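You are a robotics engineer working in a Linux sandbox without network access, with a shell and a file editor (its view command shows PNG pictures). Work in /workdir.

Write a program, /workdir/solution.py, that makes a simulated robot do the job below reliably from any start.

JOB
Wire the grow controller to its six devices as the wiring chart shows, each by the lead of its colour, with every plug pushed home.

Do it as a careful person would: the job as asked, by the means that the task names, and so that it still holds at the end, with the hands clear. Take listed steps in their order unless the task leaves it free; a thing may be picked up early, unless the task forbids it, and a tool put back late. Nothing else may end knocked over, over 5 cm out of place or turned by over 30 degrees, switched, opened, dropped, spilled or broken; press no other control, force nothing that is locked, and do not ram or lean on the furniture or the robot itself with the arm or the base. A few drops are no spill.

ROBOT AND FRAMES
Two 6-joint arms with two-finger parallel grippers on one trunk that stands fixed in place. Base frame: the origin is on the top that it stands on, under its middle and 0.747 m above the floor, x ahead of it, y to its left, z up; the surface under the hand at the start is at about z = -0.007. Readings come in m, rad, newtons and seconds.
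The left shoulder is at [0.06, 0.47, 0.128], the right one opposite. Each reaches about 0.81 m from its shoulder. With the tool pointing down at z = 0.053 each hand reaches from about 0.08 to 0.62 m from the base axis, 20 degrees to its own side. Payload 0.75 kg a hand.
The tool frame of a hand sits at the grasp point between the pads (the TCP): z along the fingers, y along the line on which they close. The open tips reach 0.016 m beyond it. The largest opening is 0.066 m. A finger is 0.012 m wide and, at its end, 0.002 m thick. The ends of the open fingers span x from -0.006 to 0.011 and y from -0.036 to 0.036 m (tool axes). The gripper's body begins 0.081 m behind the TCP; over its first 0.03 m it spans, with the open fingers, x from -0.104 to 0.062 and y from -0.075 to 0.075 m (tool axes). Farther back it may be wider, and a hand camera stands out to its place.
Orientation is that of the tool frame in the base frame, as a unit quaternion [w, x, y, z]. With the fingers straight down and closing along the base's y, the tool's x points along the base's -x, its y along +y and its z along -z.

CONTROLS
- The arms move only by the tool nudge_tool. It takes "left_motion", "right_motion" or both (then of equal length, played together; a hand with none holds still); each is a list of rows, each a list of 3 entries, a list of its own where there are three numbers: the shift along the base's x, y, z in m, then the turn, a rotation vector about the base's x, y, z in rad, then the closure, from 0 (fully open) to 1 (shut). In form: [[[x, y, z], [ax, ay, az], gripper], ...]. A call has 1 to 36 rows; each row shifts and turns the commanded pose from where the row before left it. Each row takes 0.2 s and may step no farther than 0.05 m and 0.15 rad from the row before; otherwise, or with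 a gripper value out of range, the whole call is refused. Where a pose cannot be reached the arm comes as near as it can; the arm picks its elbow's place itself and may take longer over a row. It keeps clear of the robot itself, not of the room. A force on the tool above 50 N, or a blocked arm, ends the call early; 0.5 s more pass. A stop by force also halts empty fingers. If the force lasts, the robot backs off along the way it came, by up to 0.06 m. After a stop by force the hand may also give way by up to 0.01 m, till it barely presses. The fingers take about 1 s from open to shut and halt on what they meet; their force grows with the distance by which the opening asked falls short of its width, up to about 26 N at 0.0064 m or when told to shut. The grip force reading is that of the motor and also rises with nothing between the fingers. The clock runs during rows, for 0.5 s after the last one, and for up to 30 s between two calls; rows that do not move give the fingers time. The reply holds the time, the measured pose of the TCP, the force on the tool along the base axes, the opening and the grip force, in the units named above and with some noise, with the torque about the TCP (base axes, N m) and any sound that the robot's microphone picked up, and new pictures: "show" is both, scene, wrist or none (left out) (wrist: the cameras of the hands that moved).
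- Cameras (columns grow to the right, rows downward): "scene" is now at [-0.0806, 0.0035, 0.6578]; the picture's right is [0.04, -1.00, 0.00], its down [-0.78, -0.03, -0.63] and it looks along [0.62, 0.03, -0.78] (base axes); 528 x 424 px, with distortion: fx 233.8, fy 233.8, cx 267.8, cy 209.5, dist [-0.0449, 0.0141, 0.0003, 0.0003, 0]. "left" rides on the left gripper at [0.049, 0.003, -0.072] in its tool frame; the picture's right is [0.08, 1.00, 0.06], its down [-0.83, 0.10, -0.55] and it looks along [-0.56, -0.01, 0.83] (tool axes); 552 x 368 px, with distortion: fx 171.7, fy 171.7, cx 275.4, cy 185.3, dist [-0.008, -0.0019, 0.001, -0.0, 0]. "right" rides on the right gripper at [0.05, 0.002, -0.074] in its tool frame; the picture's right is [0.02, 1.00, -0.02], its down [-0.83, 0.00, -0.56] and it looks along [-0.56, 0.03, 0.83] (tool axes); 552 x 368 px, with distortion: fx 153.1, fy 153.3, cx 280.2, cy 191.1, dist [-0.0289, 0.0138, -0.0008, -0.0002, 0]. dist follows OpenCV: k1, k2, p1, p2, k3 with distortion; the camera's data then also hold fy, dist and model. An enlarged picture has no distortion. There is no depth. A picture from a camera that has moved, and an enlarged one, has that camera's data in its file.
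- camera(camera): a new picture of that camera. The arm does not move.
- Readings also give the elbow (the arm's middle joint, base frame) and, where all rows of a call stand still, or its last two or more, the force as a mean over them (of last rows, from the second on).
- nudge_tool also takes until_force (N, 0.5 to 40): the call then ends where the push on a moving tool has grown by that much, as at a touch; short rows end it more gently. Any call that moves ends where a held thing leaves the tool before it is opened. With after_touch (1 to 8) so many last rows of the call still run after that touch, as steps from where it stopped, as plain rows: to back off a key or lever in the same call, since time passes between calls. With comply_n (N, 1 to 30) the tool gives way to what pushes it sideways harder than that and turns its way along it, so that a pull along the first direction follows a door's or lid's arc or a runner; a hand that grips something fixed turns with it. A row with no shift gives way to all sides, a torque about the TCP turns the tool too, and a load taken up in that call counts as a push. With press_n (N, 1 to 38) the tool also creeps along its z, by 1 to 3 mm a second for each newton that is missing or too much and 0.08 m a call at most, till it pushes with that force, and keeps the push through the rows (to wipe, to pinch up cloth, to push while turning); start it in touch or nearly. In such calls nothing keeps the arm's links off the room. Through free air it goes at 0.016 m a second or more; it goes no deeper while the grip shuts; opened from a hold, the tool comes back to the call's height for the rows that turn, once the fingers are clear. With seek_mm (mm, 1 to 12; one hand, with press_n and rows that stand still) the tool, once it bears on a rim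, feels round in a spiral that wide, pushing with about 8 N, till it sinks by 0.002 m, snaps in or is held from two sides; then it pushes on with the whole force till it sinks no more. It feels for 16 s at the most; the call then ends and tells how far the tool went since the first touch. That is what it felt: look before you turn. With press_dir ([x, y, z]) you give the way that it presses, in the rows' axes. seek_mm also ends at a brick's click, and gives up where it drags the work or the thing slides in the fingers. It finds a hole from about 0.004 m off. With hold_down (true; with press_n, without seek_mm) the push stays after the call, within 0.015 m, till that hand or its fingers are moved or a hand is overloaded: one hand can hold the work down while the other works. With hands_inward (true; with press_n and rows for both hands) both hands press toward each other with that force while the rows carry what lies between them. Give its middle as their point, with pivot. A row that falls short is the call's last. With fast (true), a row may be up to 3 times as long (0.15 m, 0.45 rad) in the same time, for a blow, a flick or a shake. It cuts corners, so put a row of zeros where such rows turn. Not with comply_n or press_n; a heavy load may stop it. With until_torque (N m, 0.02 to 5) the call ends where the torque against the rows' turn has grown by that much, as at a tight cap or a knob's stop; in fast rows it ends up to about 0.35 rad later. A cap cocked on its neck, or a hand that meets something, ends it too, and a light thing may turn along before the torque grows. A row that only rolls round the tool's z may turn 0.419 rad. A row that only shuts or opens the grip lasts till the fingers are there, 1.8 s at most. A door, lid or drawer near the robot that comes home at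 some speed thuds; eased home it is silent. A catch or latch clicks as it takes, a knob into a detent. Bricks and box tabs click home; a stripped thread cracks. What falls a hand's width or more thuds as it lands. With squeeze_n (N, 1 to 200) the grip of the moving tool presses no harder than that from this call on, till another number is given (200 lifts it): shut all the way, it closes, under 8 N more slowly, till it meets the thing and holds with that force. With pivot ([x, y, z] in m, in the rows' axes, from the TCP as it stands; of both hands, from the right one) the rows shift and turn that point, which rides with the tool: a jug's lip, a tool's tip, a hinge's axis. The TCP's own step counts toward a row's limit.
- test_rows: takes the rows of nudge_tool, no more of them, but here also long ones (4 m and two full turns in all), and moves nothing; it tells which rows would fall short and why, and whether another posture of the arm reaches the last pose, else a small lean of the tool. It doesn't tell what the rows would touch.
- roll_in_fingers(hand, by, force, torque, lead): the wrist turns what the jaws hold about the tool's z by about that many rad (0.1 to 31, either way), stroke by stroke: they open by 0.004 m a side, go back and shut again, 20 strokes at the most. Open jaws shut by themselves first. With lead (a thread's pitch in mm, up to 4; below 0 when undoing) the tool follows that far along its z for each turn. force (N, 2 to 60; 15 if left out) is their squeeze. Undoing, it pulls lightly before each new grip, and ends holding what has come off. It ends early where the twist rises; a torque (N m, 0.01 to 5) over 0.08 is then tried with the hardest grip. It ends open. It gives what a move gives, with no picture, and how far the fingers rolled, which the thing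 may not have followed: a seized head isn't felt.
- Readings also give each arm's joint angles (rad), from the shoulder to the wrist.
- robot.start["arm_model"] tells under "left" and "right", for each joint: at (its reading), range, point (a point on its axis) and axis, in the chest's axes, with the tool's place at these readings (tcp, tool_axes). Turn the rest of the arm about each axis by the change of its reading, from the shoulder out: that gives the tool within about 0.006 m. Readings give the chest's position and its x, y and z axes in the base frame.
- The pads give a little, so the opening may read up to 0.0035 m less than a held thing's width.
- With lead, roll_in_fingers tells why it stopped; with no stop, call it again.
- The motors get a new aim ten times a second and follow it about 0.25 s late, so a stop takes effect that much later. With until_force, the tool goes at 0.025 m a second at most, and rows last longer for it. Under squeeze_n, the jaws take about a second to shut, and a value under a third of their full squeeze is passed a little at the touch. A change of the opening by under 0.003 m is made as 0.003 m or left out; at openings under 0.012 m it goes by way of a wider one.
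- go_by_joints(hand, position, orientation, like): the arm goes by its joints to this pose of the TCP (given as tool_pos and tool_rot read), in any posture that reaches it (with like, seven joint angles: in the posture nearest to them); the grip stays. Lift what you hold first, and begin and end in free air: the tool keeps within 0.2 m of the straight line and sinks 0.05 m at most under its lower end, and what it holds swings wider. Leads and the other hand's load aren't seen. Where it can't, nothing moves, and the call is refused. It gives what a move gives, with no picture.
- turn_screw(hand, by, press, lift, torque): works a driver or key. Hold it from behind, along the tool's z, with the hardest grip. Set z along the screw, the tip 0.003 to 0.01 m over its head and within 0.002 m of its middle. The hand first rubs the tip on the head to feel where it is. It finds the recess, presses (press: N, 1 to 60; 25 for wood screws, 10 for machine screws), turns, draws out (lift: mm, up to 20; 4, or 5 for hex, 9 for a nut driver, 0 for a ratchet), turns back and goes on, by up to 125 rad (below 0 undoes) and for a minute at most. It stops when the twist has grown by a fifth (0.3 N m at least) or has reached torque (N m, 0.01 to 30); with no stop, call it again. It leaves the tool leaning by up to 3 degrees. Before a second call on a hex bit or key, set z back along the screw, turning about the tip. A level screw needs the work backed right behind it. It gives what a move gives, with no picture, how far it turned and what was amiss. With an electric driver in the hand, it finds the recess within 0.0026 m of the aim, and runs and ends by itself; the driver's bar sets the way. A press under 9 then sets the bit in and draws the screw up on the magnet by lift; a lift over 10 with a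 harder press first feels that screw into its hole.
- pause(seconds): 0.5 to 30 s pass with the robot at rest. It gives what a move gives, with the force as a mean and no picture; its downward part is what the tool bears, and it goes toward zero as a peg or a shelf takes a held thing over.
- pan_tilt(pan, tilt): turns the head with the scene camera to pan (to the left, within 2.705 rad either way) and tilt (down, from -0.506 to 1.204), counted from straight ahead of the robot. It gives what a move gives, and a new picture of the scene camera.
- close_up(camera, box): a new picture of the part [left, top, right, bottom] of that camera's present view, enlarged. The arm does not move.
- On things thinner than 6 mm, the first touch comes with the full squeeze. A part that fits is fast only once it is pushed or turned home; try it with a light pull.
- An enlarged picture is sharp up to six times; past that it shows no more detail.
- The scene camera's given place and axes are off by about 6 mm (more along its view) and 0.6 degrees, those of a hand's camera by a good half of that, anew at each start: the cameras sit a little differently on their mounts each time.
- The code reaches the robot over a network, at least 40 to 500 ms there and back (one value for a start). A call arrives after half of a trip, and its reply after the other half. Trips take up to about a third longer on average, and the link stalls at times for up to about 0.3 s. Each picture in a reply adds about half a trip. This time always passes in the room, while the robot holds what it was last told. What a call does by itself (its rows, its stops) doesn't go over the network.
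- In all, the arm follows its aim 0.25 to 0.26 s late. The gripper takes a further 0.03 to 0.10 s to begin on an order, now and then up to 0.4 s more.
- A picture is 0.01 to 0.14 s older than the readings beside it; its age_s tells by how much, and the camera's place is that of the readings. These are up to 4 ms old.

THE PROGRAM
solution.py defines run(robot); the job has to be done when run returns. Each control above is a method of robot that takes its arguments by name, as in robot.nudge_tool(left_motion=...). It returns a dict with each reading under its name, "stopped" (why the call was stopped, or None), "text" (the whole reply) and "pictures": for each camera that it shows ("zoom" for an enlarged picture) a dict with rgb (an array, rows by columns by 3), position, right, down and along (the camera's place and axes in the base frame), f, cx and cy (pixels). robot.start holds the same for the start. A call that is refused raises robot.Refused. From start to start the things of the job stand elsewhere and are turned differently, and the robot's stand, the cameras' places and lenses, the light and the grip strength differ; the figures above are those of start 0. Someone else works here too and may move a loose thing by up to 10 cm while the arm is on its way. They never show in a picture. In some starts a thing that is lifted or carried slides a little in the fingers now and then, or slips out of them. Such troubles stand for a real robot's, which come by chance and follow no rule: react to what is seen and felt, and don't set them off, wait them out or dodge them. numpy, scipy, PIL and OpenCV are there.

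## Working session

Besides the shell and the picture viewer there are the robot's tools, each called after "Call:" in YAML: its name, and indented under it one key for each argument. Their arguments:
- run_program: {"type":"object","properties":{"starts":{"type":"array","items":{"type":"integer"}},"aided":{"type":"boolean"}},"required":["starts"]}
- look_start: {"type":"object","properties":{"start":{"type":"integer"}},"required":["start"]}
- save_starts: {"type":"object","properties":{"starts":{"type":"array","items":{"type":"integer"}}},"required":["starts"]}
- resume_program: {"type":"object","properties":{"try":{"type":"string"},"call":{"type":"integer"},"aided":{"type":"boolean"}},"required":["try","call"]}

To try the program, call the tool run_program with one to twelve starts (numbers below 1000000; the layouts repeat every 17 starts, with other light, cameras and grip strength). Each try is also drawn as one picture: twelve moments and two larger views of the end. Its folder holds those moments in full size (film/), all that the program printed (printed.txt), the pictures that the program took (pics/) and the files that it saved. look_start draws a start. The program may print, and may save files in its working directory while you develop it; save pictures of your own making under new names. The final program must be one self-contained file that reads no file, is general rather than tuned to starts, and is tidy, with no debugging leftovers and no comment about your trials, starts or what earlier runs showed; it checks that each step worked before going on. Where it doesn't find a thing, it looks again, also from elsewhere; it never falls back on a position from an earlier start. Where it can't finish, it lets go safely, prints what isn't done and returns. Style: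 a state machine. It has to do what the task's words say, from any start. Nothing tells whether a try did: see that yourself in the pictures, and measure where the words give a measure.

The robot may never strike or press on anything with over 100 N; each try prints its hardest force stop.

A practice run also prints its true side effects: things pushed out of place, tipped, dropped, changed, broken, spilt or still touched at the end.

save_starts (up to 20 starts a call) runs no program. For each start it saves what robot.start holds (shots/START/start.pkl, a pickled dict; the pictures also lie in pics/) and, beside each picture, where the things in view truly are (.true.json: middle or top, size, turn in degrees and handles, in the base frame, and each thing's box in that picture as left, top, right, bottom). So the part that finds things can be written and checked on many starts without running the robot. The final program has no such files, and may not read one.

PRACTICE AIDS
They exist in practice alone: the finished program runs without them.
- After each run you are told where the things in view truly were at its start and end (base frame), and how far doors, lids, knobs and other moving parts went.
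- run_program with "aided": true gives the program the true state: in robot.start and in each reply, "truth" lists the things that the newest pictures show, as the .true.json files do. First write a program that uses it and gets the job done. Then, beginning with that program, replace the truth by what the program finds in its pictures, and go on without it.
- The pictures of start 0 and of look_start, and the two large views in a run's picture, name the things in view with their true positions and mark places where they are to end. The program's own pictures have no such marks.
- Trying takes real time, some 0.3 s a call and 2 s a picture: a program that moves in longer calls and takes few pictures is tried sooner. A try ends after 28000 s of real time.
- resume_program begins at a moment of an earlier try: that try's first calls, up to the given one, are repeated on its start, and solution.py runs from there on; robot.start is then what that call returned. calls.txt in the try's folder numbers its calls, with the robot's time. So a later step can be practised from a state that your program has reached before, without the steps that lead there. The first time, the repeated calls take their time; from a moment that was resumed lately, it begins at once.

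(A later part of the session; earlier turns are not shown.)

```bash
cd /workdir && cat src/25_chart.py src/30_arm.py src/35_room.py src/40_calibration.py
```

```text
INKS = {"red": (0.75, 0.2, 0.2), "blue": (0.22, 0.35, 0.72), "yellow": (0.92, 0.78, 0.2),
        "green": (0.28, 0.62, 0.3), "black": (0.2, 0.2, 0.2), "white": (0.95, 0.95, 0.95)}


def chart_grid(rack, step):
    upward = np.cos(CHART_LEAN) * UP + np.sin(CHART_LEAN) * rack.inward
    foot = rack.point(-CHART_FOOT[0], 0, CHART_FOOT[1])
    return plane_grid(foot, -upward, -rack.left, (-0.25, -0.01), (-0.23, 0.23), step)


def lines_across(strip, step):
    """The colours of the six lines that cross a strip of the chart, from the left, or None."""
    profile = strip.mean(0)
    paper = ndimage.median_filter(profile, (int(0.03 / step), 1))
    profile = profile / paper
    inked = (profile.min(1) < 0.86) & (np.abs(np.log(paper)).max(1) < 0.25)
    labels, _ = ndimage.label(ndimage.binary_closing(inked, np.ones(int(0.009 / step))))
    runs = [run for (run,) in ndimage.find_objects(labels)
            if 0.005 < (run.stop - run.start) * step < 0.017]
    if len(runs) != 6:
        return None
    columns = [(run.start + run.stop - 1) // 2 for run in runs]
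    distance = np.linalg.norm(profile[columns, None] - list(INKS.values()), axis=2)
    lines, inks = linear_sum_assignment(distance ** 2)
    return [list(INKS)[k] for k in inks] if distance[lines, inks].max() < 0.4 else None


def read_chart(view, rack):
    """For each lead's colour, its socket on the controller and its device's socket, or None."""
    step = 0.5 * MM
    sheet = view.sample(chart_grid(rack, step)) + 1
    middle = sheet[:, sheet.shape[1] // 6:-sheet.shape[1] // 6]
    sheet /= np.percentile(middle, 70, axis=(0, 1))
    labels, _ = ndimage.label((np.ptp(middle, axis=2) > 0.3).sum(1) * step > 0.008)
    if not labels.any():
        return None
    rows = np.flatnonzero(labels == np.argmax(np.bincount(labels)[1:]) + 1)
    orders = []
    for end in (rows, rows[::-1]):
        strips = (sheet[end[k:k + 6]] for k in range(4, len(end) // 5, 2))
        orders.append(next(filter(None, (lines_across(strip, step) for strip in strips)), None))
    if not all(orders):
        return None
    return {colour: (orders[0].index(colour), 6 + orders[1].index(colour)) for colour in INKS}


# ---------------------------------------------------------------- the arms

JOINTS = [0, 1, 3, 4, 5, 6]             # the entries of the readings that are real joints
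FULL_OPENING = 0.066
FINGER_END = np.array([0.004, 0.0, 0.0155])     # the middle of the tips' edges, tool frame
JOINT_FRICTION = np.array([0.003, 0.016, 0.0055, 0.004, 0.005, 0.003])    # rad of command
JOINT_SAG = np.array([0.0, 0.002, -0.01, 0.0, 0.0, 0.0])
JOINT_STIFFNESS = np.array([140.0, 140.0, 330.0, 28.0, 55.0, 10.0])         # N m per rad
MAX_ROWS = 36


class Chain:
    """The kinematics of one arm."""

    def __init__(self, model, chest):
        self.axis = unit(np.array(model["axis"], float)[JOINTS])
        self.point = np.array(model["point"])[JOINTS] + chest
        self.at = np.array(model["at"])[JOINTS]
        self.low, self.high = np.array(model["range"])[JOINTS].T
        self.tcp = np.array(model["tcp"]) + chest
        self.tool_axes = Rotation.from_matrix(np.transpose(model["tool_axes"])).as_matrix()
        self.cross = np.cross(np.eye(3), self.axis[:, None])

    def links(self, joints):
        """The tool's place and axes, and a point on each joint's axis with its direction."""
        angle = (joints - self.at)[:, None, None]
        turns = (np.eye(3) + np.sin(angle) * self.cross
                 + (1 - np.cos(angle)) * self.cross @ self.cross)
        rotation, shift, points, axes = np.eye(3), np.zeros(3), [], []
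        for point, axis, own in zip(self.point, self.axis, turns):
            points.append(rotation @ point + shift)
            axes.append(rotation @ axis)
            rotation = rotation @ own
            shift = points[-1] - rotation @ point
        return (rotation @ self.tcp + shift, rotation @ self.tool_axes,
                np.array(points), np.array(axes))

    def miss(self, joints, place, axes):
        """What is left from these joints to a pose, and how each joint changes the pose."""
        now_place, now_axes, points, directions = self.links(joints)
        jacobian = np.hstack([np.cross(directions, now_place - points), directions]).T
        return np.r_[place - now_place, turn_between(now_axes, axes)], jacobian

    def refine(self, joints, place, axes):
        """Coarsely read joints, brought to agree with the tool's finely read pose."""
        miss, jacobian = self.miss(joints, place, axes)
        weighted = jacobian.T / np.repeat([0.1 * MM, 0.0006], 3) ** 2
        return joints + np.linalg.solve(weighted @ jacobian + np.eye(6) / 0.002 ** 2,
                                        weighted @ miss)

    def solve(self, place, axes, seed):
        """The joints for a pose, or None where it is out of reach."""
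        joints = seed.copy()
        twist = self.links(seed)[1].T @ axes
        joints[5] += (np.arctan2(twist[1, 0] - twist[0, 1], twist[0, 0] + twist[1, 1])
                      * np.sign(self.axis[5] @ self.tool_axes[:, 2]))
        for _ in range(25):
            miss, jacobian = self.miss(joints, place, axes)
            if np.abs(miss).max() < 1e-6:
                joints[5] = wrap(joints[5])
                return joints if self.room(joints) > 0 else None
            step = np.linalg.solve(jacobian.T @ jacobian + 1e-7 * np.eye(6), jacobian.T @ miss)
            joints += step / max(1.0, np.abs(step).max() / 0.4)
        return None

    def room(self, joints):
        return np.minimum(joints - self.low, self.high - joints).min()


def lead_of(joints, senses):
    """How far the command leads joints that turn in these senses, by friction and by sag."""
    lean = np.sin(joints[..., 1:2]) * np.eye(6)[1]
    return senses * (JOINT_FRICTION + 0.005 * lean) + JOINT_SAG - 0.017 * lean


class Arm:
    """One arm with its hand camera. Poses are true ones, as far as calibration knows them.

    error: the joints' offsets, the camera's turn about the fingertips, and shifts of the
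    shoulder and of the tool.
    """

    def __init__(self, robot, side):
        self.robot, self.side = robot, side
        self.sign = 1 if side == "left" else -1
        self.chain = Chain(robot.start["arm_model"][side], robot.start["chest position"])
        self.error = np.zeros(15)
        self.closure = 0.0
        self.snaps = 0
        self.read(robot.start)
        self.command = self.joints.copy()
        camera = View(robot.start["pictures"][side])
        self.read_mount_place = (camera.place - self.chain.tcp) @ self.chain.tool_axes
        self.mount_place = self.read_mount_place
        self.mount_axes = self.chain.tool_axes.T @ camera.axes

    def read(self, reply):
        joints = np.array(reply[f"{self.side}_joint angles"], float)[JOINTS]
        axes = Rotation.from_quat(np.roll(reply[f"{self.side}_tool_rot"], -1)).as_matrix()
        self.joints = self.chain.refine(joints, reply[f"{self.side}_tool_pos"], axes)
        self.opening = reply[f"{self.side}_grip_width"]
        self.snaps += "snap" in str(reply.get("heard", ""))

    def pose_at(self, joints, error):
        place, axes = self.chain.links(joints + error[:6])[:2]
        return place + error[9:12] + axes @ error[12:], axes

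    @property
    def pose(self):
        return self.pose_at(self.joints, self.error)

    def joints_for(self, place, axes, seed=None):
        seed = self.chain.at if seed is None else seed
        joints = self.chain.solve(place - self.error[9:12] - axes @ self.error[12:], axes,
                                  seed + self.error[:6])
        return None if joints is None else joints - self.error[:6]

    def camera_pose(self, view, error):
        place, axes = self.pose_at(view.joints, error)
        twist = turn(error[6:9])
        mount_place = FINGER_END + twist @ (self.mount_place - FINGER_END)
        return place + axes @ mount_place, axes @ twist @ self.mount_axes

    def correct(self, view):
        view.place, view.axes = self.camera_pose(view, self.error)
        return view

    def look(self, point, half_width):
        place, axes = self.pose
        direction = ((point - place) @ axes - self.mount_place) @ self.mount_axes
        view = close_up(self.robot, self.side, direction, half_width)
        axes = view.read_axes @ self.mount_axes.T
        place = view.read_place - axes @ self.read_mount_place
        view.joints = self.joints = self.chain.refine(self.joints, place, axes)
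        view.opening = self.opening
        return self.correct(view)

    def send(self, commands, **options):
        """Plays joint commands as rows; tells why the robot stopped, or None."""
        poses = [self.chain.links(joints)[:2] for joints in [self.command, *commands]]
        rows = []
        for a, b in zip(poses, poses[1:]):
            shift, twist = b[0] - a[0], turn_between(a[1], b[1])
            parts = 1 + int(max(np.linalg.norm(shift) / 0.048, np.linalg.norm(twist) / 0.145))
            rows += [[(shift / parts).tolist(), (twist / parts).tolist(), self.closure]] * parts
        for first in range(0, len(rows), MAX_ROWS):
            motion = {f"{self.side}_motion": rows[first:first + MAX_ROWS]}
            reply = self.robot.nudge_tool(**motion, **options)
            self.read(reply)
            if reply["stopped"]:
                self.command = self.joints.copy()
                return reply["stopped"]
        self.command = commands[-1]
        return None

    def path(self, joints, place, axes, stride):
        """Joints along a straight line to a pose, easing off toward its end."""
        goal = self.joints_for(place, axes)
        if goal is None:
            raise Trouble(f"the {self.side} hand cannot reach there")
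        start, start_axes = self.pose_at(joints, self.error)
        length = max(np.linalg.norm(place - start) / stride, np.abs(goal - joints).max() / 0.11,
                     np.linalg.norm(turn_between(start_axes, axes)) / 0.11)
        speeds = np.r_[np.ones(int(length)), 0.65, 0.3, 0.05]
        path = []
        for part in np.cumsum(speeds) / speeds.sum():
            between = joints + part * (goal - joints)
            straight = self.joints_for(start + part * (place - start),
                                       self.pose_at(between, self.error)[1], between)
            path.append(between if straight is None else straight)
        return path

    def move(self, places, axes=None, stride=0.035, trust=1.0):
        """Moves straight to a place, or through several, with the joints' play made up for.

        Where the arm comes to rest tells where its command lies. trust is how far to go by
        that: 0 for a move that may end in touch with something.
        """
        axes = self.pose[1] if axes is None else axes
        path = [self.joints]
        for place in np.reshape(places, (-1, 3)):
            path += self.path(path[-1], place, axes, stride)
        path = np.array(path[1:])
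        rest = lead_of(self.joints, 0)
        sense = np.clip((self.command - self.joints - rest) / (lead_of(self.joints, 1) - rest), -1, 1)
        senses = []
        for step in np.diff(path, axis=0, prepend=[self.joints]):
            sense = np.clip(sense + step / 0.001, -1, 1)
            senses.append(sense)
        stopped = self.send(path + lead_of(path, np.array(senses)))
        if stopped:
            raise Trouble(f"the {self.side} arm was stopped: {stopped}")
        self.command = self.command + trust * (self.joints - path[-1])

    def push(self, point, direction, force):
        """Bears on what is held with a force through a point, and is slack in all other ways."""
        place, axes = self.chain.links(self.joints + self.error[:6])[:2]
        jacobian = self.chain.miss(self.joints + self.error[:6], place, axes)[1]
        rates = np.linalg.solve(jacobian, np.r_[direction, 0, 0, 0])
        torques = force * jacobian.T @ np.r_[direction, np.cross(point - self.pose[0], direction)]
        senses = np.clip(4 * rates, -1, 1) * np.sign(force)
        goal = self.joints + lead_of(self.joints, senses) + torques / JOINT_STIFFNESS
        rows = 2 + int(np.abs(goal - self.command).max() / 0.03)
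        return self.send(np.linspace(self.command, goal, rows + 1)[1:])

    def open_to(self, opening):
        """Sets the opening for the rows to come."""
        self.closure = float(np.clip(1 - opening / FULL_OPENING, 0, 1))

    def grip(self, opening):
        rows = 1 + int(5 * abs(opening - self.opening) / FULL_OPENING)
        self.open_to(opening)
        return self.send([self.command] * rows)


SIDE_ROOM = 0.60                        # the table reaches so far to either side of the rack's middle
PALM = np.array([(x, y, z) for x in (-0.104, -0.06, -0.02, 0.02, 0.062)
                 for y in (-0.075, -0.04, 0.0, 0.04, 0.075) for z in (-0.081, -0.111)])
LINK_RADIUS = 0.04
POLE_RADIUS, FOOT_RADIUS = 0.055, 0.16  # of the head's pole and of an arm's foot


def box_distance(points, low, high):
    beyond = np.maximum(low - points, points - high)
    return np.linalg.norm(np.maximum(beyond, 0), axis=-1) + np.minimum(beyond.max(-1), 0)


def clearance(arm, rack, joints):
    """The least gap between the arm, without its fingers, and what stands round it."""
    place, axes, pivots, _ = arm.chain.links(joints + arm.error[:6])
    links = np.vstack([np.linspace(pivots[2], pivots[4], 5), (place + 3 * pivots[4]) / 4])
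    points = rack.local(np.vstack([place + PALM @ axes.T, links]))
    devices = box_distance(points, [0, -RACK_HALF_LENGTH, -1],
                           [1, RACK_HALF_LENGTH, DEVICE_HEIGHT - SOCKET_HEIGHT])
    on_chart = (points - [CHART_FOOT[0], 0, CHART_FOOT[1]]) @ turn([0, CHART_LEAN, 0])
    chart = box_distance(on_chart, [-0.02, -0.25, -1], [1, 0.25, 0.32])
    pole = np.linalg.norm((points - rack.local(np.zeros(3)))[:, :2], axis=1) - POLE_RADIUS
    gaps = np.min([devices, chart, pole, points[:, 2] + SOCKET_HEIGHT, SIDE_ROOM - points[:, 1]], axis=0)
    return min(gaps[:len(PALM)].min(), gaps[len(PALM):].min() - LINK_RADIUS)


def reachable(arm, rack, place, axes, gap):
    joints = arm.joints_for(place, axes)
    return (joints is not None and arm.chain.room(joints) > 0.08
            and clearance(arm, rack, joints) > gap)


def within_easy_reach(arm, rack, spots):
    """Whether an arm can take a plug that points at the rack from each of many spots."""
    distance = np.linalg.norm((spots - 0.07 * rack.inward - arm.chain.point[0])[:, :2], axis=1)
    return (distance > 0.17) & (distance < 0.56)


# ---------------------------------------------------------------- calibration

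ARM_DOUBT = np.r_[np.array([1.5, 1.5, 1.5, 3, 3, 3]) * DEG, [0.5 * DEG] * 3, [0.7 * MM] * 6]
HEAD_DOUBT = np.r_[[0.6 * DEG] * 3, 5 * MM, 5 * MM, 10 * MM]
RACK_DOUBT = np.r_[0.05, 0.05, 0.02, 0.1, 0.005, np.tile([0.7 * MM, 0.02, 3 * MM], 6)]


def finger_edges(opening):
    """The outline of both fingertips (tool frame) as edges that have the finger on their right."""
    edges = []
    for side in (1, -1):
        near = FINGER_END + [0.005, side * opening / 2, 0]
        far, outer = near - [0.0098, 0, 0], near + [0, side * 0.002, 0]
        outline = [(far + 0.022 * np.array([-0.1, 0, -1]), far), (far, near),
                   (outer, outer + 0.018 * np.array([0.28, side * 0.27, -1]))]
        edges += [edge[::side] for edge in outline]
    return np.array(edges)


def hidden_by_hand(arm, view, points, margin):
    """Whether the fingers or the palm, grown by margin, stand between the camera and points."""
    place, axes = arm.pose_at(view.joints, arm.error)
    ahead = (points - place) @ axes - arm.mount_place
    hidden = np.zeros(points.shape[:-1], bool)
    for x in (-0.004, 0.003, 0.009, 0.015):
        part = (x - arm.mount_place[0]) / np.minimum(ahead[..., :1], -1e-6)
        _, y, z = np.moveaxis(arm.mount_place + part * ahead, -1, 0)
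        up, out = FINGER_END[2] - z, np.abs(y) - view.opening / 2
        finger = ((up > max(0, (x - 0.009) / 0.28) - margin) & (out > -margin)
                  & (out < 0.002 + 0.3 * up + margin))
        hidden |= (part[..., 0] < 1) & (finger | (up > 0.06))
    return hidden


def locate_camera(arm, views):
    """Corrects the camera's place on the hand so that the fingers' outline fits the views."""
    def contrast(shifts, greys, gap):
        total = 0
        for view, grey in zip(views, greys):
            place, axes = arm.pose_at(view.joints, arm.error)
            edges = place + finger_edges(view.opening) @ axes.T
            along = unit(np.diff(view.project(edges), axis=1)[:, 0])
            inward = np.tile(along[:, ::-1] * [-1, 1], (10, 1))
            points = np.linspace(edges[:, 0], edges[:, 1], 12)[1:-1].reshape(-1, 3)
            pixels = view.project(points - (shifts * MM @ axes.T)[:, None])
            outside, inside = (
                ndimage.map_coordinates(grey, (pixels + way * inward).T[::-1], order=1,
                                        mode="nearest") for way in (-gap, gap))
            total += np.tanh(outside - inside).mean(0) / len(views)
        return total

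    logs = [np.log(view.rgb.max(2) + 15.0) for view in views]
    coarse, fine = [blur(log, 3) for log in logs], [blur(log, 1.2) for log in logs]
    shifts = np.mgrid[-12:13, -9:10, -14:15].reshape(3, -1).T
    start = shifts[contrast(shifts, coarse, 4).argmax()]
    fit = minimize(lambda shift: -contrast(shift[None], fine, 1.5)[0], start, method="Nelder-Mead",
                   options={"initial_simplex": start + 0.7 * np.eye(4, 3), "xatol": 0.02})
    if -fit.fun < 0.2:
        raise Trouble(f"the {arm.side} camera does not show the fingers")
    arm.mount_place = arm.mount_place + fit.x * MM


class Calibration:
    """Fits the rack and the errors of head and arms to all sightings of the sockets."""

    def __init__(self, head, arms, rack, radii):
        self.eyes, self.rack, self.radii = [head, *arms], rack, radii
        self.doubt = np.r_[HEAD_DOUBT, ARM_DOUBT, ARM_DOUBT, RACK_DOUBT]
        self.first_shape = rack.shape
        self.state = np.zeros(len(self.doubt))
        self.sightings = []

    def add(self, eye, view, holes):
        """holes: for some sockets, a point on the ray along which the view shows it."""
        if holes:
            rays = unit((np.array(list(holes.values())) - view.place) @ view.axes)
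            self.sightings.append((eye, view, list(holes), rays))

    def sight(self, eye, view, reach, sockets=range(12)):
        """Adds the sockets that a view shows near their expected places; tells how many."""
        holes = {}
        for number in sockets:
            socket = self.rack.sockets[number]
            facing = unit(socket - view.place) @ self.rack.inward
            pixels = self.radii[number] * view.f * facing / np.linalg.norm(socket - view.place)
            if (view.margin(socket) < 8 or pixels < 1.5 or facing < 0.35
                    or isinstance(eye, Arm) and hidden_by_hand(eye, view, socket, 4 * MM)):
                continue
            hole = find_hole(view, self.rack, socket, self.radii[number], reach)
            if hole is not None:
                holes[number] = hole
        self.add(eye, view, holes)
        return len(holes)

    def unpack(self, state):
        *errors, shape = np.split(state * self.doubt, [6, 21, 36])
        return dict(zip(self.eyes, errors)), Rack(self.first_shape + shape)

    def misses(self, state):
        """By how much each sighting's ray misses its socket, in units of the usual scatter."""
        errors, rack = self.unpack(state)
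        misses = []
        for eye, view, sockets, rays in self.sightings:
            place, axes = eye.camera_pose(view, errors[eye])
            local = (rack.sockets[sockets] - place) @ axes
            scatter = np.hypot(0.2 * MM, 0.25 * local[:, 2:] / view.f)
            misses.append(np.cross(local, rays) / scatter)
        return np.vstack(misses)

    def solve(self):
        def residuals(state):
            misses = self.misses(state)
            tamed = misses / (1 + (misses ** 2).sum(1, keepdims=True) / 9) ** 0.25
            return np.r_[tamed.ravel(), state]

        self.state = least_squares(residuals, self.state, method="lm", ftol=1e-4).x
        errors, self.rack = self.unpack(self.state)
        for eye, error in errors.items():
            eye.error = error
        return np.median(np.linalg.norm(self.misses(self.state), axis=1))
```

```bash
cd /workdir && cat src/50_plugs.py src/55_leads.py
```

```text
# ---------------------------------------------------------------- plugs and leads in pictures

BODY_RADIUS, BODY_HALF = 0.007, 0.013
RELIEF_END = 0.023                      # behind the body's middle
PIN_LENGTHS = (0.014, 0.009)            # thin, thick
CABLE_RADIUS, CABLE_LENGTH = 0.0023, 0.33
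CABLE_STEP = 0.005
LYING_DOUBT = np.array([3 * MM, 3 * MM, 0.01 * MM, 0.2, 0.001])
HELD_DOUBT = np.array([2 * MM, 0.5 * MM, 1.5 * MM, 0.015, 0.06])
HUES = {"red": (1.1, 0.0), "blue": (-0.35, 0.68), "yellow": (0.27, -1.0), "green": (-0.45, -0.4)}

# Points of a plug's outline: how far along it, how far from its axis, the angle round the
# axis from the line of sight, and the end of the body that they belong to.
OUTLINE = np.array(
    [(along, 0.985 * BODY_RADIUS, side, 0) for side in (-np.pi / 2, np.pi / 2)
     for along in np.linspace(-0.85, 0.85, 9) * BODY_HALF]
    + [(-RELIEF_END + ahead, 0.00286 + 0.128 * ahead, side, 0) for side in (-np.pi / 2, np.pi / 2)
       for ahead in np.linspace(0.0005, 0.0065, 5)]
    + [(0.955 * BODY_HALF, 0.97 * BODY_RADIUS, angle, 1) for angle in np.linspace(-1.2, 1.2, 12)]
    + [(-0.955 * BODY_HALF, 0.97 * BODY_RADIUS, side * angle, -1) for side in (-1, 1)
       for angle in np.linspace(0.7, 1.3, 4)])


@dataclass
class Plug:
    """The middle of a plug's body and the direction of its pin; or arrays of guesses at them."""

    colour: str
    scale: float
    middle: np.ndarray
    axis: np.ndarray
    score: float = 0.0

    @property
    def heading(self):
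        return np.arctan2(self.axis[1], self.axis[0])

    def along(self, distance):
        return self.middle + distance * self.scale * self.axis

    def overlaps(self, middles):
        """Whether other plugs cannot have their middles there."""
        along = np.clip((middles - self.middle) @ self.axis, -BODY_HALF, BODY_HALF)
        return np.linalg.norm(middles - self.middle - along[..., None] * self.axis, axis=-1) < 0.011

    def outline(self, eye, grow):
        """Its outline as seen from eye, grown by a margin."""
        middle, axis = self.middle.reshape(-1, 1, 3), self.axis.reshape(-1, 1, 3)
        along, radius, angle, end = OUTLINE.T[..., None]
        ahead = ((eye - middle) * axis).sum(-1, keepdims=True)
        toward = unit(eye - middle - ahead * axis)
        spoke = (np.sin(angle) * np.cross(axis, toward)
                 - np.sign(end * ahead) * np.cos(angle) * toward)
        return middle + (self.scale * along + grow * end) * axis + (self.scale * radius + grow) * spoke


def ramp(value, low, high):
    return np.clip((value - low) / (high - low), 0, 1)


def paint_maps(view, table):
    """For each lead's colour, how surely each pixel has it. table: points of bare table, mostly."""
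    logs = np.log(blur(view.rgb, 0.8) + 8)
    tones = np.dstack([logs[..., ::2] - logs[..., 1:2], logs.mean(2)])
    tones -= np.median(view.sample(table[None], tones)[0], axis=0)
    hue, light = tones[..., :2], tones[..., 2]
    maps = {}
    for colour, pure in HUES.items():
        share = hue @ pure / np.dot(pure, pure)
        aside = np.abs(hue @ [pure[1], -pure[0]]) / np.dot(pure, pure)
        maps[colour] = ramp(share - aside, 0.15, 0.55)
    pixel = view.pixel_at(table.mean(0))
    coarse = cv2.resize(light, None, fx=pixel / 0.003, fy=pixel / 0.003, interpolation=cv2.INTER_AREA)
    light = light - cv2.resize(ndimage.median_filter(coarse, 17), light.shape[::-1])
    neutral = ramp(np.linalg.norm(hue - 0.1, axis=2), 0.35, 0.2)
    maps["white"] = neutral * ramp(light, -0.3, 0.0) * ramp(hue.sum(2) + light, 0.1, 0.4)
    maps["black"] = neutral * ramp(light, 0.0, -0.2) * ramp(2 * hue.sum(2) - light, 0.2, 0.65)
    return {colour: image.astype(np.float32) for colour, image in maps.items()}


def bridged(maps, colour, pixel):
    """A colour's map, filled in where a cable of another colour runs across it."""
    others = np.max([paint for name, paint in maps.items() if name != colour], axis=0)
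    closed = cv2.morphologyEx(maps[colour], cv2.MORPH_CLOSE, disc(4 * MM / pixel))
    return np.maximum(maps[colour], np.minimum(closed, cv2.dilate(others, disc(1 + 0.5 * MM / pixel))))


def fit_plug(view, paint, plug, doubt):
    """The plug moved to where its outline fits the view.

    doubt: how far it may be off along its axis, sideways and upward, and in yaw and pitch.
    """
    side = unit(np.cross(UP, plug.axis))
    frame = np.array([plug.axis, side, np.cross(plug.axis, side)])
    pixel = view.pixel_at(plug.middle)
    layers = np.dstack([paint, np.log(view.rgb + 8.0)])
    draws = np.random.default_rng(0).normal(size=(500, 5))
    mean, spread = np.zeros(5), np.eye(5)
    for gap in np.geomspace(1.2 * MM, max(0.15 * MM, pixel), 9):
        steps = mean + draws @ spread.T
        moves = steps * doubt
        guesses = replace(plug, middle=plug.middle + moves[:, :3] @ frame,
                          axis=unit(plug.axis + moves[:, 3:] @ frame[1:]))
        image = blur(layers, 0.7 * gap / pixel)
        rise = np.subtract(*(view.sample(guesses.outline(view.place, grow), image) for grow in (-gap, gap)))
        scores = (rise[..., 0] + np.tanh(3 * np.linalg.norm(rise[..., 1:], axis=2))).mean(1) / 2
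        best = np.argsort(0.004 * (steps ** 2).sum(1) - scores)[:40]
        spread = np.linalg.cholesky(2 * np.cov(steps[best].T) + 1e-6 * np.eye(5))
        mean = steps[best].mean(0)
    return replace(plug, middle=guesses.middle[best].mean(0), axis=unit(guesses.axis[best].mean(0)),
                   score=scores[best[0]])


class Sight:
    """What some views show of the leads. spots: the places where a lying plug's middle may be."""

    def __init__(self, views, spots, scale):
        margins = np.array([view.margin(spots) for view in views])
        self.spots, self.scale, self.parts = spots[margins.max(0) > 0], scale, []
        self.table = spots[0, 2] - BODY_RADIUS * scale
        for view, margin in zip(views, margins):
            own = spots[(margin > 0) & (margin == margins.max(0))]
            if len(own):
                self.parts.append((view, paint_maps(view, own[::1 + len(own) // 5000]), own))

    def paint(self, points, colour):
        """How surely a lead shows at the points."""
        return np.max([view.values(points, maps[colour]) for view, maps, _ in self.parts], axis=0)

    def plugs(self, colour):
        """The plugs of a colour that lie on the table, the likeliest first."""
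        axes = level(np.arange(0, 360, 12) * DEG)
        found = []
        for view, maps, spots in self.parts:
            pixel = view.pixel_at(spots.mean(0))
            paint = bridged(maps, colour, pixel)
            thick = view.values(spots, blur(paint, 2.5 * MM / pixel))
            spots = spots[np.argsort(-thick)[:np.clip(np.sum(thick > 0.7), 1, 1000)]]
            guesses = Plug(colour, self.scale, np.repeat(spots, len(axes), 0),
                           np.tile(axes, (len(spots), 1)))
            inside, outside = (view.sample(guesses.outline(view.place, grow), paint)
                               for grow in (-2 * MM, 2 * MM))
            scores = (inside * (1 - outside)).mean(1)
            for _ in range(4):
                best = scores.argmax()
                if scores[best] < 0.5:
                    break
                plug = Plug(colour, self.scale, guesses.middle[best], guesses.axis[best])
                fitted = fit_plug(view, paint, plug, LYING_DOUBT)
                found.append(replace(fitted, score=(fitted.score + scores[best]) / 2))
                scores[plug.overlaps(guesses.middle)] = 0
        plugs = []
        for plug in sorted(found, key=lambda plug: -plug.score):
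            if not any(better.overlaps(plug.middle) for better in plugs):
                plugs.append(plug)
        return plugs

    def find_again(self, expected):
        """The plug that lies about as expected, or None."""
        near = (plug for plug in self.plugs(expected.colour) if plug.axis @ expected.axis > 0.85
                and np.linalg.norm(plug.middle - expected.middle) < 0.01)
        return next(near, None)

    def cable_shift(self, lead, point):
        """How far a lead's cable lies to the side of a point of its course, or None if it is gone."""
        piece = lead.course[np.linalg.norm(lead.course - point, axis=1) < 0.016]
        shifts = np.outer(np.linspace(-0.006, 0.006, 49), unit(np.cross(UP, piece[-1] - piece[0])))
        paint = ndimage.gaussian_filter1d(self.paint(piece + shifts[:, None], lead.colour).mean(1), 5)
        return shifts[paint.argmax()] if paint.max() > 0.4 else None

    def at_height(self, points, height):
        """Where the lines of sight through points pass a height over the table."""
        eye = self.parts[0][0].place
        part = (self.table + height - eye[2]) / (points[..., 2] - eye[2])
        return eye + (points - eye) * part[..., None]

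    def follow(self, plug):
        """Follows a plug's cable step by step: its likeliest courses (x, y, heading), and costs."""
        bends = np.linspace(-0.45, 0.45, 9)
        start = self.at_height(plug.along(-RELIEF_END), CABLE_RADIUS)
        courses, costs = np.array([[[*start[:2], plug.heading + np.pi]]]), np.zeros(1)
        while True:
            last = courses[:, -1:]
            headings = last[..., 2] + bends
            points = last * [1, 1, 0] + start * UP + CABLE_STEP * level(headings)
            across = level(headings + np.pi / 2) * CABLE_RADIUS / 2
            paint = self.paint(np.array([points - across, points + across]), plug.colour).mean(0)
            totals = (costs[:, None] + 1 - paint + 2 * bends ** 2).ravel()
            ends = np.dstack([points[..., :2], headings]).reshape(-1, 3)
            order = np.argsort(totals)
            cells = np.round(ends[order] / [0.003, 0.003, 0.25]) @ [1e6, 1e3, 1]
            kept = order[np.sort(np.unique(cells, return_index=True)[1])[:300]]
            courses = np.hstack([courses[kept // len(bends)], ends[kept, None]])
            costs = totals[kept]
            yield courses, costs

    def trace(self, plug, others):
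        """The plug at the far end of a plug's cable, and the cable's course (x, y, heading).

        It is one of others, or else a hidden one with a score of zero.
        """
        steps = round(CABLE_LENGTH / CABLE_STEP)
        stages = list(islice(self.follow(plug), round(1.25 * steps)))
        courses, costs = stages[steps]
        x, y, heading = courses[0, -1]
        middle = [x, y, self.table + BODY_RADIUS * self.scale] + RELIEF_END * level(heading)
        options = [(costs[0], Plug(plug.colour, self.scale, middle, level(heading)), courses[0])]
        for other in others:
            goal = self.at_height(other.along(-RELIEF_END), CABLE_RADIUS)
            for courses, costs in stages[round(0.85 * steps):]:
                misses = (np.linalg.norm(courses[:, -1, :2] - goal[:2], axis=1) / 0.002
                          + 8 * wrap(courses[:, -1, 2] - other.heading) ** 2)
                totals = costs + np.minimum(misses, 21) - 30 * other.score
                options.append((totals.min(), other, courses[totals.argmin()]))
        return min(options, key=lambda option: option[0])[1:]


@dataclass
class Lead:
    """A lead as it lies. Its plugs go to its sockets in this order, the left one first."""

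    colour: str
    sockets: list
    plugs: list
    seated: list
    course: np.ndarray

    @property
    def loose_ends(self):
        return [end for end in (0, 1) if not self.seated[end]]

    def course_from(self, end):
        return self.course[::-1] if end else self.course


def seated_plug(rack, colour, socket):
    middle = rack.sockets[socket] - BODY_HALF * rack.scale * rack.inward
    return Plug(colour, rack.scale, middle, rack.inward, 1.0)


def cable_heights(plugs, table, count):
    """How high a cable runs over the table, as it droops from plug to plug."""
    first, last = (plug.middle[2] - table - CABLE_RADIUS for plug in plugs)
    way = np.linspace(0, CABLE_LENGTH, count)
    droops = [rise * np.cos(np.pi / 2 * ramp(gone, 0, 0.8 * np.sqrt(rise))) ** 1.5
              for rise, gone in ((first, way), (last, way[::-1]))]
    taut = min(first, last) * ramp(np.linalg.norm(plugs[0].middle - plugs[1].middle), 0.2, 0.33)
    return CABLE_RADIUS + np.maximum(np.max(droops, axis=0), taut)


def foreseen_course(plugs, table):
    """The course that a cable will take between two plugs."""
    part = np.linspace(0, 1, 70)[:, None]
    first, last = (plug.along(-RELIEF_END) for plug in plugs)
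    chord = first + part ** 3 * (10 - 15 * part + 6 * part ** 2) * (last - first)
    belly = -3 * part * (1 - part) * ((1 - part) * plugs[0].axis + part * plugs[1].axis)
    curves = chord + np.linspace(0, 0.25, 60)[:, None, None] * belly
    lengths = np.linalg.norm(np.diff(curves, axis=1), axis=2).sum(1)
    curve = curves[np.abs(lengths - 0.97 * CABLE_LENGTH).argmin()]
    return np.c_[curve[:, :2], table + cable_heights(plugs, table, len(curve))]


def find_lead(sight, rack, colour, sockets, seated):
    """The lead of a colour, its plugs matched to its sockets so that it opens without a loop."""
    sockets = sorted(sockets, key=lambda socket: -rack.sockets[socket] @ rack.left)
    fixed = [socket in seated for socket in sockets]
    plugs = [seated_plug(rack, colour, socket) for socket in sockets if socket in seated]
    if not all(fixed):
        plugs += [plug for plug in sight.plugs(colour) if not any(
            home.overlaps(sight.at_height(plug.middle, SOCKET_HEIGHT)) for home in plugs)]
    if not plugs:
        return None
    other, course = sight.trace(plugs[0], plugs[1:])
    plugs = [plugs[0], other]
    first, last = (wrap(plug.heading - rack.heading) for plug in plugs)
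    from_left = fixed[0] if any(fixed) else course[-1, 2] - course[0, 2] + first - last > 0
    flat = course * [1, 1, 0] + (sight.table + CABLE_RADIUS) * UP
    course = sight.at_height(flat, cable_heights(plugs, sight.table, len(course)))
    order = slice(None, None, 1 if from_left else -1)
    return Lead(colour, sockets, plugs[order], fixed, course[order])
```

```bash
cd /workdir && cat src/60_plan.py
```

```text
# ---------------------------------------------------------------- planning

WORK_TILT = 20 * DEG
DETOUR = 2.0                            # the cost of laying a plug down and taking it anew
BURIED = 3.0                            # so cramped a plug is worth moving beforehand

# Ways to set the hand over a lead (turn, tilt, roll, in degrees) with their costs, the best first.
HAND_STYLES = [(0, 20, 0, 0.0), (0, 30, 0, 0.2), (0, 10, 0, 0.2), (0, 0, 0, 0.5)] + [
    (flip, 0, roll, DETOUR + flip / 180 + abs(roll) / 40)
    for flip in (0, 180) for roll in (0, 12, -12, 24, -24)]


@dataclass
class Grasp:
    """A pose of the tool with its tips on the table, round the point hold at one end of a lead.

    draw: for a hold on the cable, the shift that pulls the plug clear; None for one on the plug.
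    """

    arm: Arm
    lead: Lead
    end: int
    hold: np.ndarray
    place: np.ndarray
    axes: np.ndarray
    opening: float
    draw: np.ndarray
    cost: float

    @property
    def plug(self):
        return self.lead.plugs[self.end]

    @property
    def socket(self):
        return self.lead.sockets[self.end]

    def following(self, plug):
        """The same grasp for the plug as seen from close by."""
        swing = turn(UP * (plug.heading - self.plug.heading))
        plugs = [plug if end == self.end else other for end, other in enumerate(self.lead.plugs)]
        return replace(self, lead=replace(self.lead, plugs=plugs), axes=swing @ self.axes,
                       place=plug.middle + swing @ (self.place - self.plug.middle))


class Planner:
    """Works out the next move from how the leads lie. Obstacles are rows of (x, y, radius)."""

    def __init__(self, arms, rack, sight, leads, failed_holds):
        self.arms, self.rack, self.sight, self.table = arms, rack, sight, sight.table
        self.leads, self.failed_holds = leads, failed_holds

    def cable_discs(self, course):
        """Where a cable hangs in the air its place is less sure, so it counts as wider."""
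        return np.c_[course[:, :2], CABLE_RADIUS + 0.2 * (course[:, 2] - self.table)]

    def plug_discs(self, plug):
        radius = 4.5 * MM if plug.middle[2] < self.table + 0.02 else 0.012
        return np.array([[*plug.along(along)[:2], radius] for along in np.linspace(-0.018, 0.018, 9)])

    def obstacles(self, lead, end, clear):
        """All but one plug of a lead and the points clear of its cable, counted from that end."""
        discs = [self.plug_discs(lead.plugs[1 - end]),
                 self.cable_discs(np.delete(lead.course_from(end), clear, axis=0))]
        for other in self.leads:
            if other.colour != lead.colour:
                discs += [self.cable_discs(other.course), *map(self.plug_discs, other.plugs)]
        return np.vstack(discs)

    def when_wired(self, lead):
        """What a lead will cover once both of its plugs are home."""
        plugs = [seated_plug(self.rack, lead.colour, socket) for socket in lead.sockets]
        cable = self.cable_discs(foreseen_course(plugs, self.table)) + [0, 0, 5 * MM]
        return np.vstack([cable, *map(self.plug_discs, plugs)])

    def finger_room(self, discs, point, heading, radius):
        """How far left and right of a hold the fingers best come down, and how cramped they are."""
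        along, aside = turn(-UP * heading)[:2, :2] @ (discs[:, :2] - point[:2]).T
        beyond = np.maximum(np.abs(along) - 6 * MM, 0)
        gaps = np.arange(1, 6) * MM
        reaches, total = [], 0.0
        for side in (1, -1):
            outer = radius + gaps[:, None] + 2 * MM
            room = np.hypot(beyond, side * aside - np.clip(side * aside, 0, outer)) - discs[:, 2]
            corner = self.rack.local(point + outer * level(heading + side * np.pi / 2))[:, 0]
            room = np.minimum(room.min(1), -corner - BOARD_LIP - 4 * MM)
            costs = (np.minimum(room - 3 * MM, 0) / (3 * MM)) ** 2 + (gaps / gaps[-1] - 1) ** 2
            reaches.append(radius + gaps[costs.argmin()])
            total += costs.min()
        return reaches, total

    def holds(self, lead, end):
        """Where an end may be taken: by the plug's body, or by the cable to pull the plug clear."""
        plug, course = lead.plugs[end], lead.course_from(end)
        if plug.score:
            discs = self.obstacles(lead, end, slice(0, 5))
            for along in (-0.001, -0.006, 0.004):
                yield plug.along(along), plug.heading, discs, None, abs(along) / 0.015
        for step in range(1, len(course) // 2, 2):
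            back = unit((course[step + 1] - course[step - 1]) * [1, 1, 0])
            discs = self.obstacles(lead, end, slice(max(step - 4, 0), step + 5))
            yield (course[step], np.arctan2(-back[1], -back[0]), discs,
                   back * min(RELIEF_END + step * CABLE_STEP, 0.1), DETOUR + 1 + step / 12)

    def serves(self, arm, socket):
        """Whether an arm reaches a socket with ease, or else better than the other one."""
        def elbow(some_arm):
            joints = some_arm.joints_for(self.rack.sockets[socket] + 0.011 * UP,
                                         hand_axes(self.rack.heading, WORK_TILT))
            return -np.inf if joints is None else joints[2]

        return elbow(arm) >= min(0.8, max(map(elbow, self.arms)))

    def best_grasp(self, lead, end):
        """The cheapest way to take an end of a lead, or None."""
        best = None
        detours = {arm: 0 if self.serves(arm, lead.sockets[end]) else DETOUR for arm in self.arms}
        for hold, heading, discs, draw, cost in self.holds(lead, end):
            radius = BODY_RADIUS * self.rack.scale if draw is None else CABLE_RADIUS + 2 * MM
            (left, right), cramped = self.finger_room(discs, hold, heading, radius)
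            cost += cramped + sum(2 * np.exp(-np.linalg.norm(hold - failed) / 0.012)
                                  for failed in self.failed_holds)
            between = hold + level(heading + np.pi / 2) * (left - right) / 2
            for arm in self.arms:
                for flip, tilt, roll, style_cost in HAND_STYLES:
                    total = cost + (style_cost + detours[arm]) * (1 if draw is None else 0.2)
                    if best and total >= best.cost:
                        break
                    axes = hand_axes(heading + flip * DEG, tilt * DEG, roll * DEG)
                    corner = np.abs(axes[2, :2]) @ [0.005, (left + right) / 2 + 0.002]
                    depth = (hold[2] - corner - self.table) / -axes[2, 2]
                    place = between + axes @ (depth * UP - FINGER_END)
                    places = [place] if draw is None else [place, place + draw]
                    if corner < radius - (1.5 if draw is None else 3) * MM and all(
                            reachable(arm, self.rack, spot, axes, 0.005) for spot in places):
                        best = Grasp(arm, lead, end, hold, place, axes, left + right, draw, total)
        return best

    def covered(self, lead):
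        """How cramped each loose end of the other leads will be once a lead is wired."""
        discs = self.when_wired(lead)
        return {(other.colour, end): self.finger_room(discs, other.plugs[end].middle,
                                                      other.plugs[end].heading, BODY_RADIUS)[1]
                for other in self.leads if other is not lead for end in other.loose_ends}

    def lies_under(self, lead, other):
        fine = ndimage.zoom(lead.course, (4, 1), order=1)
        crossing = fine[cdist(fine, other.course).min(1) < 5 * MM]
        hidden = self.sight.paint(crossing, other.colour) - self.sight.paint(crossing, lead.colour)
        return hidden.max(initial=0) > 0.5

    def order(self, leads, setbacks):
        """The order of wiring that buries the fewest loose plugs and drags the fewest leads."""
        covered = {lead.colour: self.covered(lead) for lead in leads}
        under = {(a.colour, b.colour): self.lies_under(a, b) for a, b in permutations(leads, 2)}

        def harm(order):
            total = 0.0
            for rank, lead in enumerate(order):
                total += rank * (20 * any(lead.seated) - 8 * (setbacks[lead.colour] // 3) ** 2)
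                total += sum(0.8 * under[before.colour, lead.colour] for before in order[:rank])
                for end in lead.loose_ends:
                    worst = max((covered[before.colour][lead.colour, end] for before in order[:rank]),
                                default=0)
                    total += ramp(worst, 0, BURIED)
                total += 0.05 * (len(order) - rank) * sum(
                    covered[lead.colour][later.colour, end] > BURIED
                    for later in order[rank + 1:] for end in later.loose_ends)
            return total

        return min(permutations(leads), key=harm)

    def crossing(self, lead, end, places):
        """By how much a plug at these places is on the wrong side of its partner."""
        apart = (places - lead.plugs[1 - end].middle) @ self.rack.left * (1 - 2 * end)
        return np.maximum(0.05 - apart, 0)

    def dragging(self, lead, end, places):
        """How far a plug at these places drags its partner."""
        return np.maximum(np.linalg.norm(places - lead.plugs[1 - end].middle, axis=-1) - 0.22, 0)

    def next_grasp(self, order, may_clear):
        """The next grasp, and whether its plug only has to get out of the first lead's way."""
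        lead = order[0]
        covered = self.covered(lead)
        grasps = [self.best_grasp(other, end) for other in order[1:] for end in other.loose_ends
                  if may_clear and covered[other.colour, end] > BURIED]
        grasps = [grasp for grasp in grasps if grasp and grasp.draw is None and grasp.cost < 6]
        if grasps:
            return min(grasps, key=lambda grasp: grasp.cost), True

        def cost(grasp):
            socket = self.rack.sockets[grasp.socket]
            return (grasp.cost + 150 * self.crossing(lead, grasp.end, socket)
                    + 20 * self.dragging(lead, grasp.end, socket))

        grasps = [self.best_grasp(lead, end) for end in lead.loose_ends]
        return min(filter(None, grasps), key=cost, default=None), False

    def resting_places(self, grasp, order):
        """Where a plug may be laid pointing at the rack, the best first: clear now and later."""
        lead, end, rack = grasp.lead, grasp.end, self.rack
        origin = np.r_[rack.centre[:2], self.table + BODY_RADIUS * rack.scale]
        spots = plane_grid(origin, -rack.inward, rack.left, (0.06, 0.26), (-0.44, 0.44), 0.006)
        spots = spots.reshape(-1, 3)
        earlier = order[:[other.colour for other in order].index(lead.colour)]
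        stand = [(0, 0, POLE_RADIUS)] + [(*arm.chain.point[0, :2], FOOT_RADIUS) for arm in self.arms]
        discs = np.vstack([self.obstacles(lead, end, slice(0, 50)), stand, *map(self.when_wired, earlier)])
        room = np.min([(cdist((spots + along * rack.inward)[:, :2], discs[:, :2]) - discs[:, 2]).min(1)
                       + spare for along, spare in ((0.012, 0.003), (0, 0), (-0.014, 0.003), (-0.03, 0.012))], axis=0)
        costs = ((np.minimum(room - 0.028, 0) / 0.01) ** 2
                 + 4 * np.linalg.norm(spots - grasp.plug.middle, axis=1)
                 + 3 * np.linalg.norm(spots - rack.sockets[grasp.socket], axis=1)
                 + 60 * self.crossing(lead, end, spots)
                 + (100 if any(lead.seated) else 20) * self.dragging(lead, end, spots))
        in_reach = np.any([within_easy_reach(arm, rack, spots) for arm in self.arms
                           if self.serves(arm, grasp.socket)], axis=0)
        costs += ~in_reach * (0.5 if earlier else 6.0)
        return spots[np.argsort(costs)]
```

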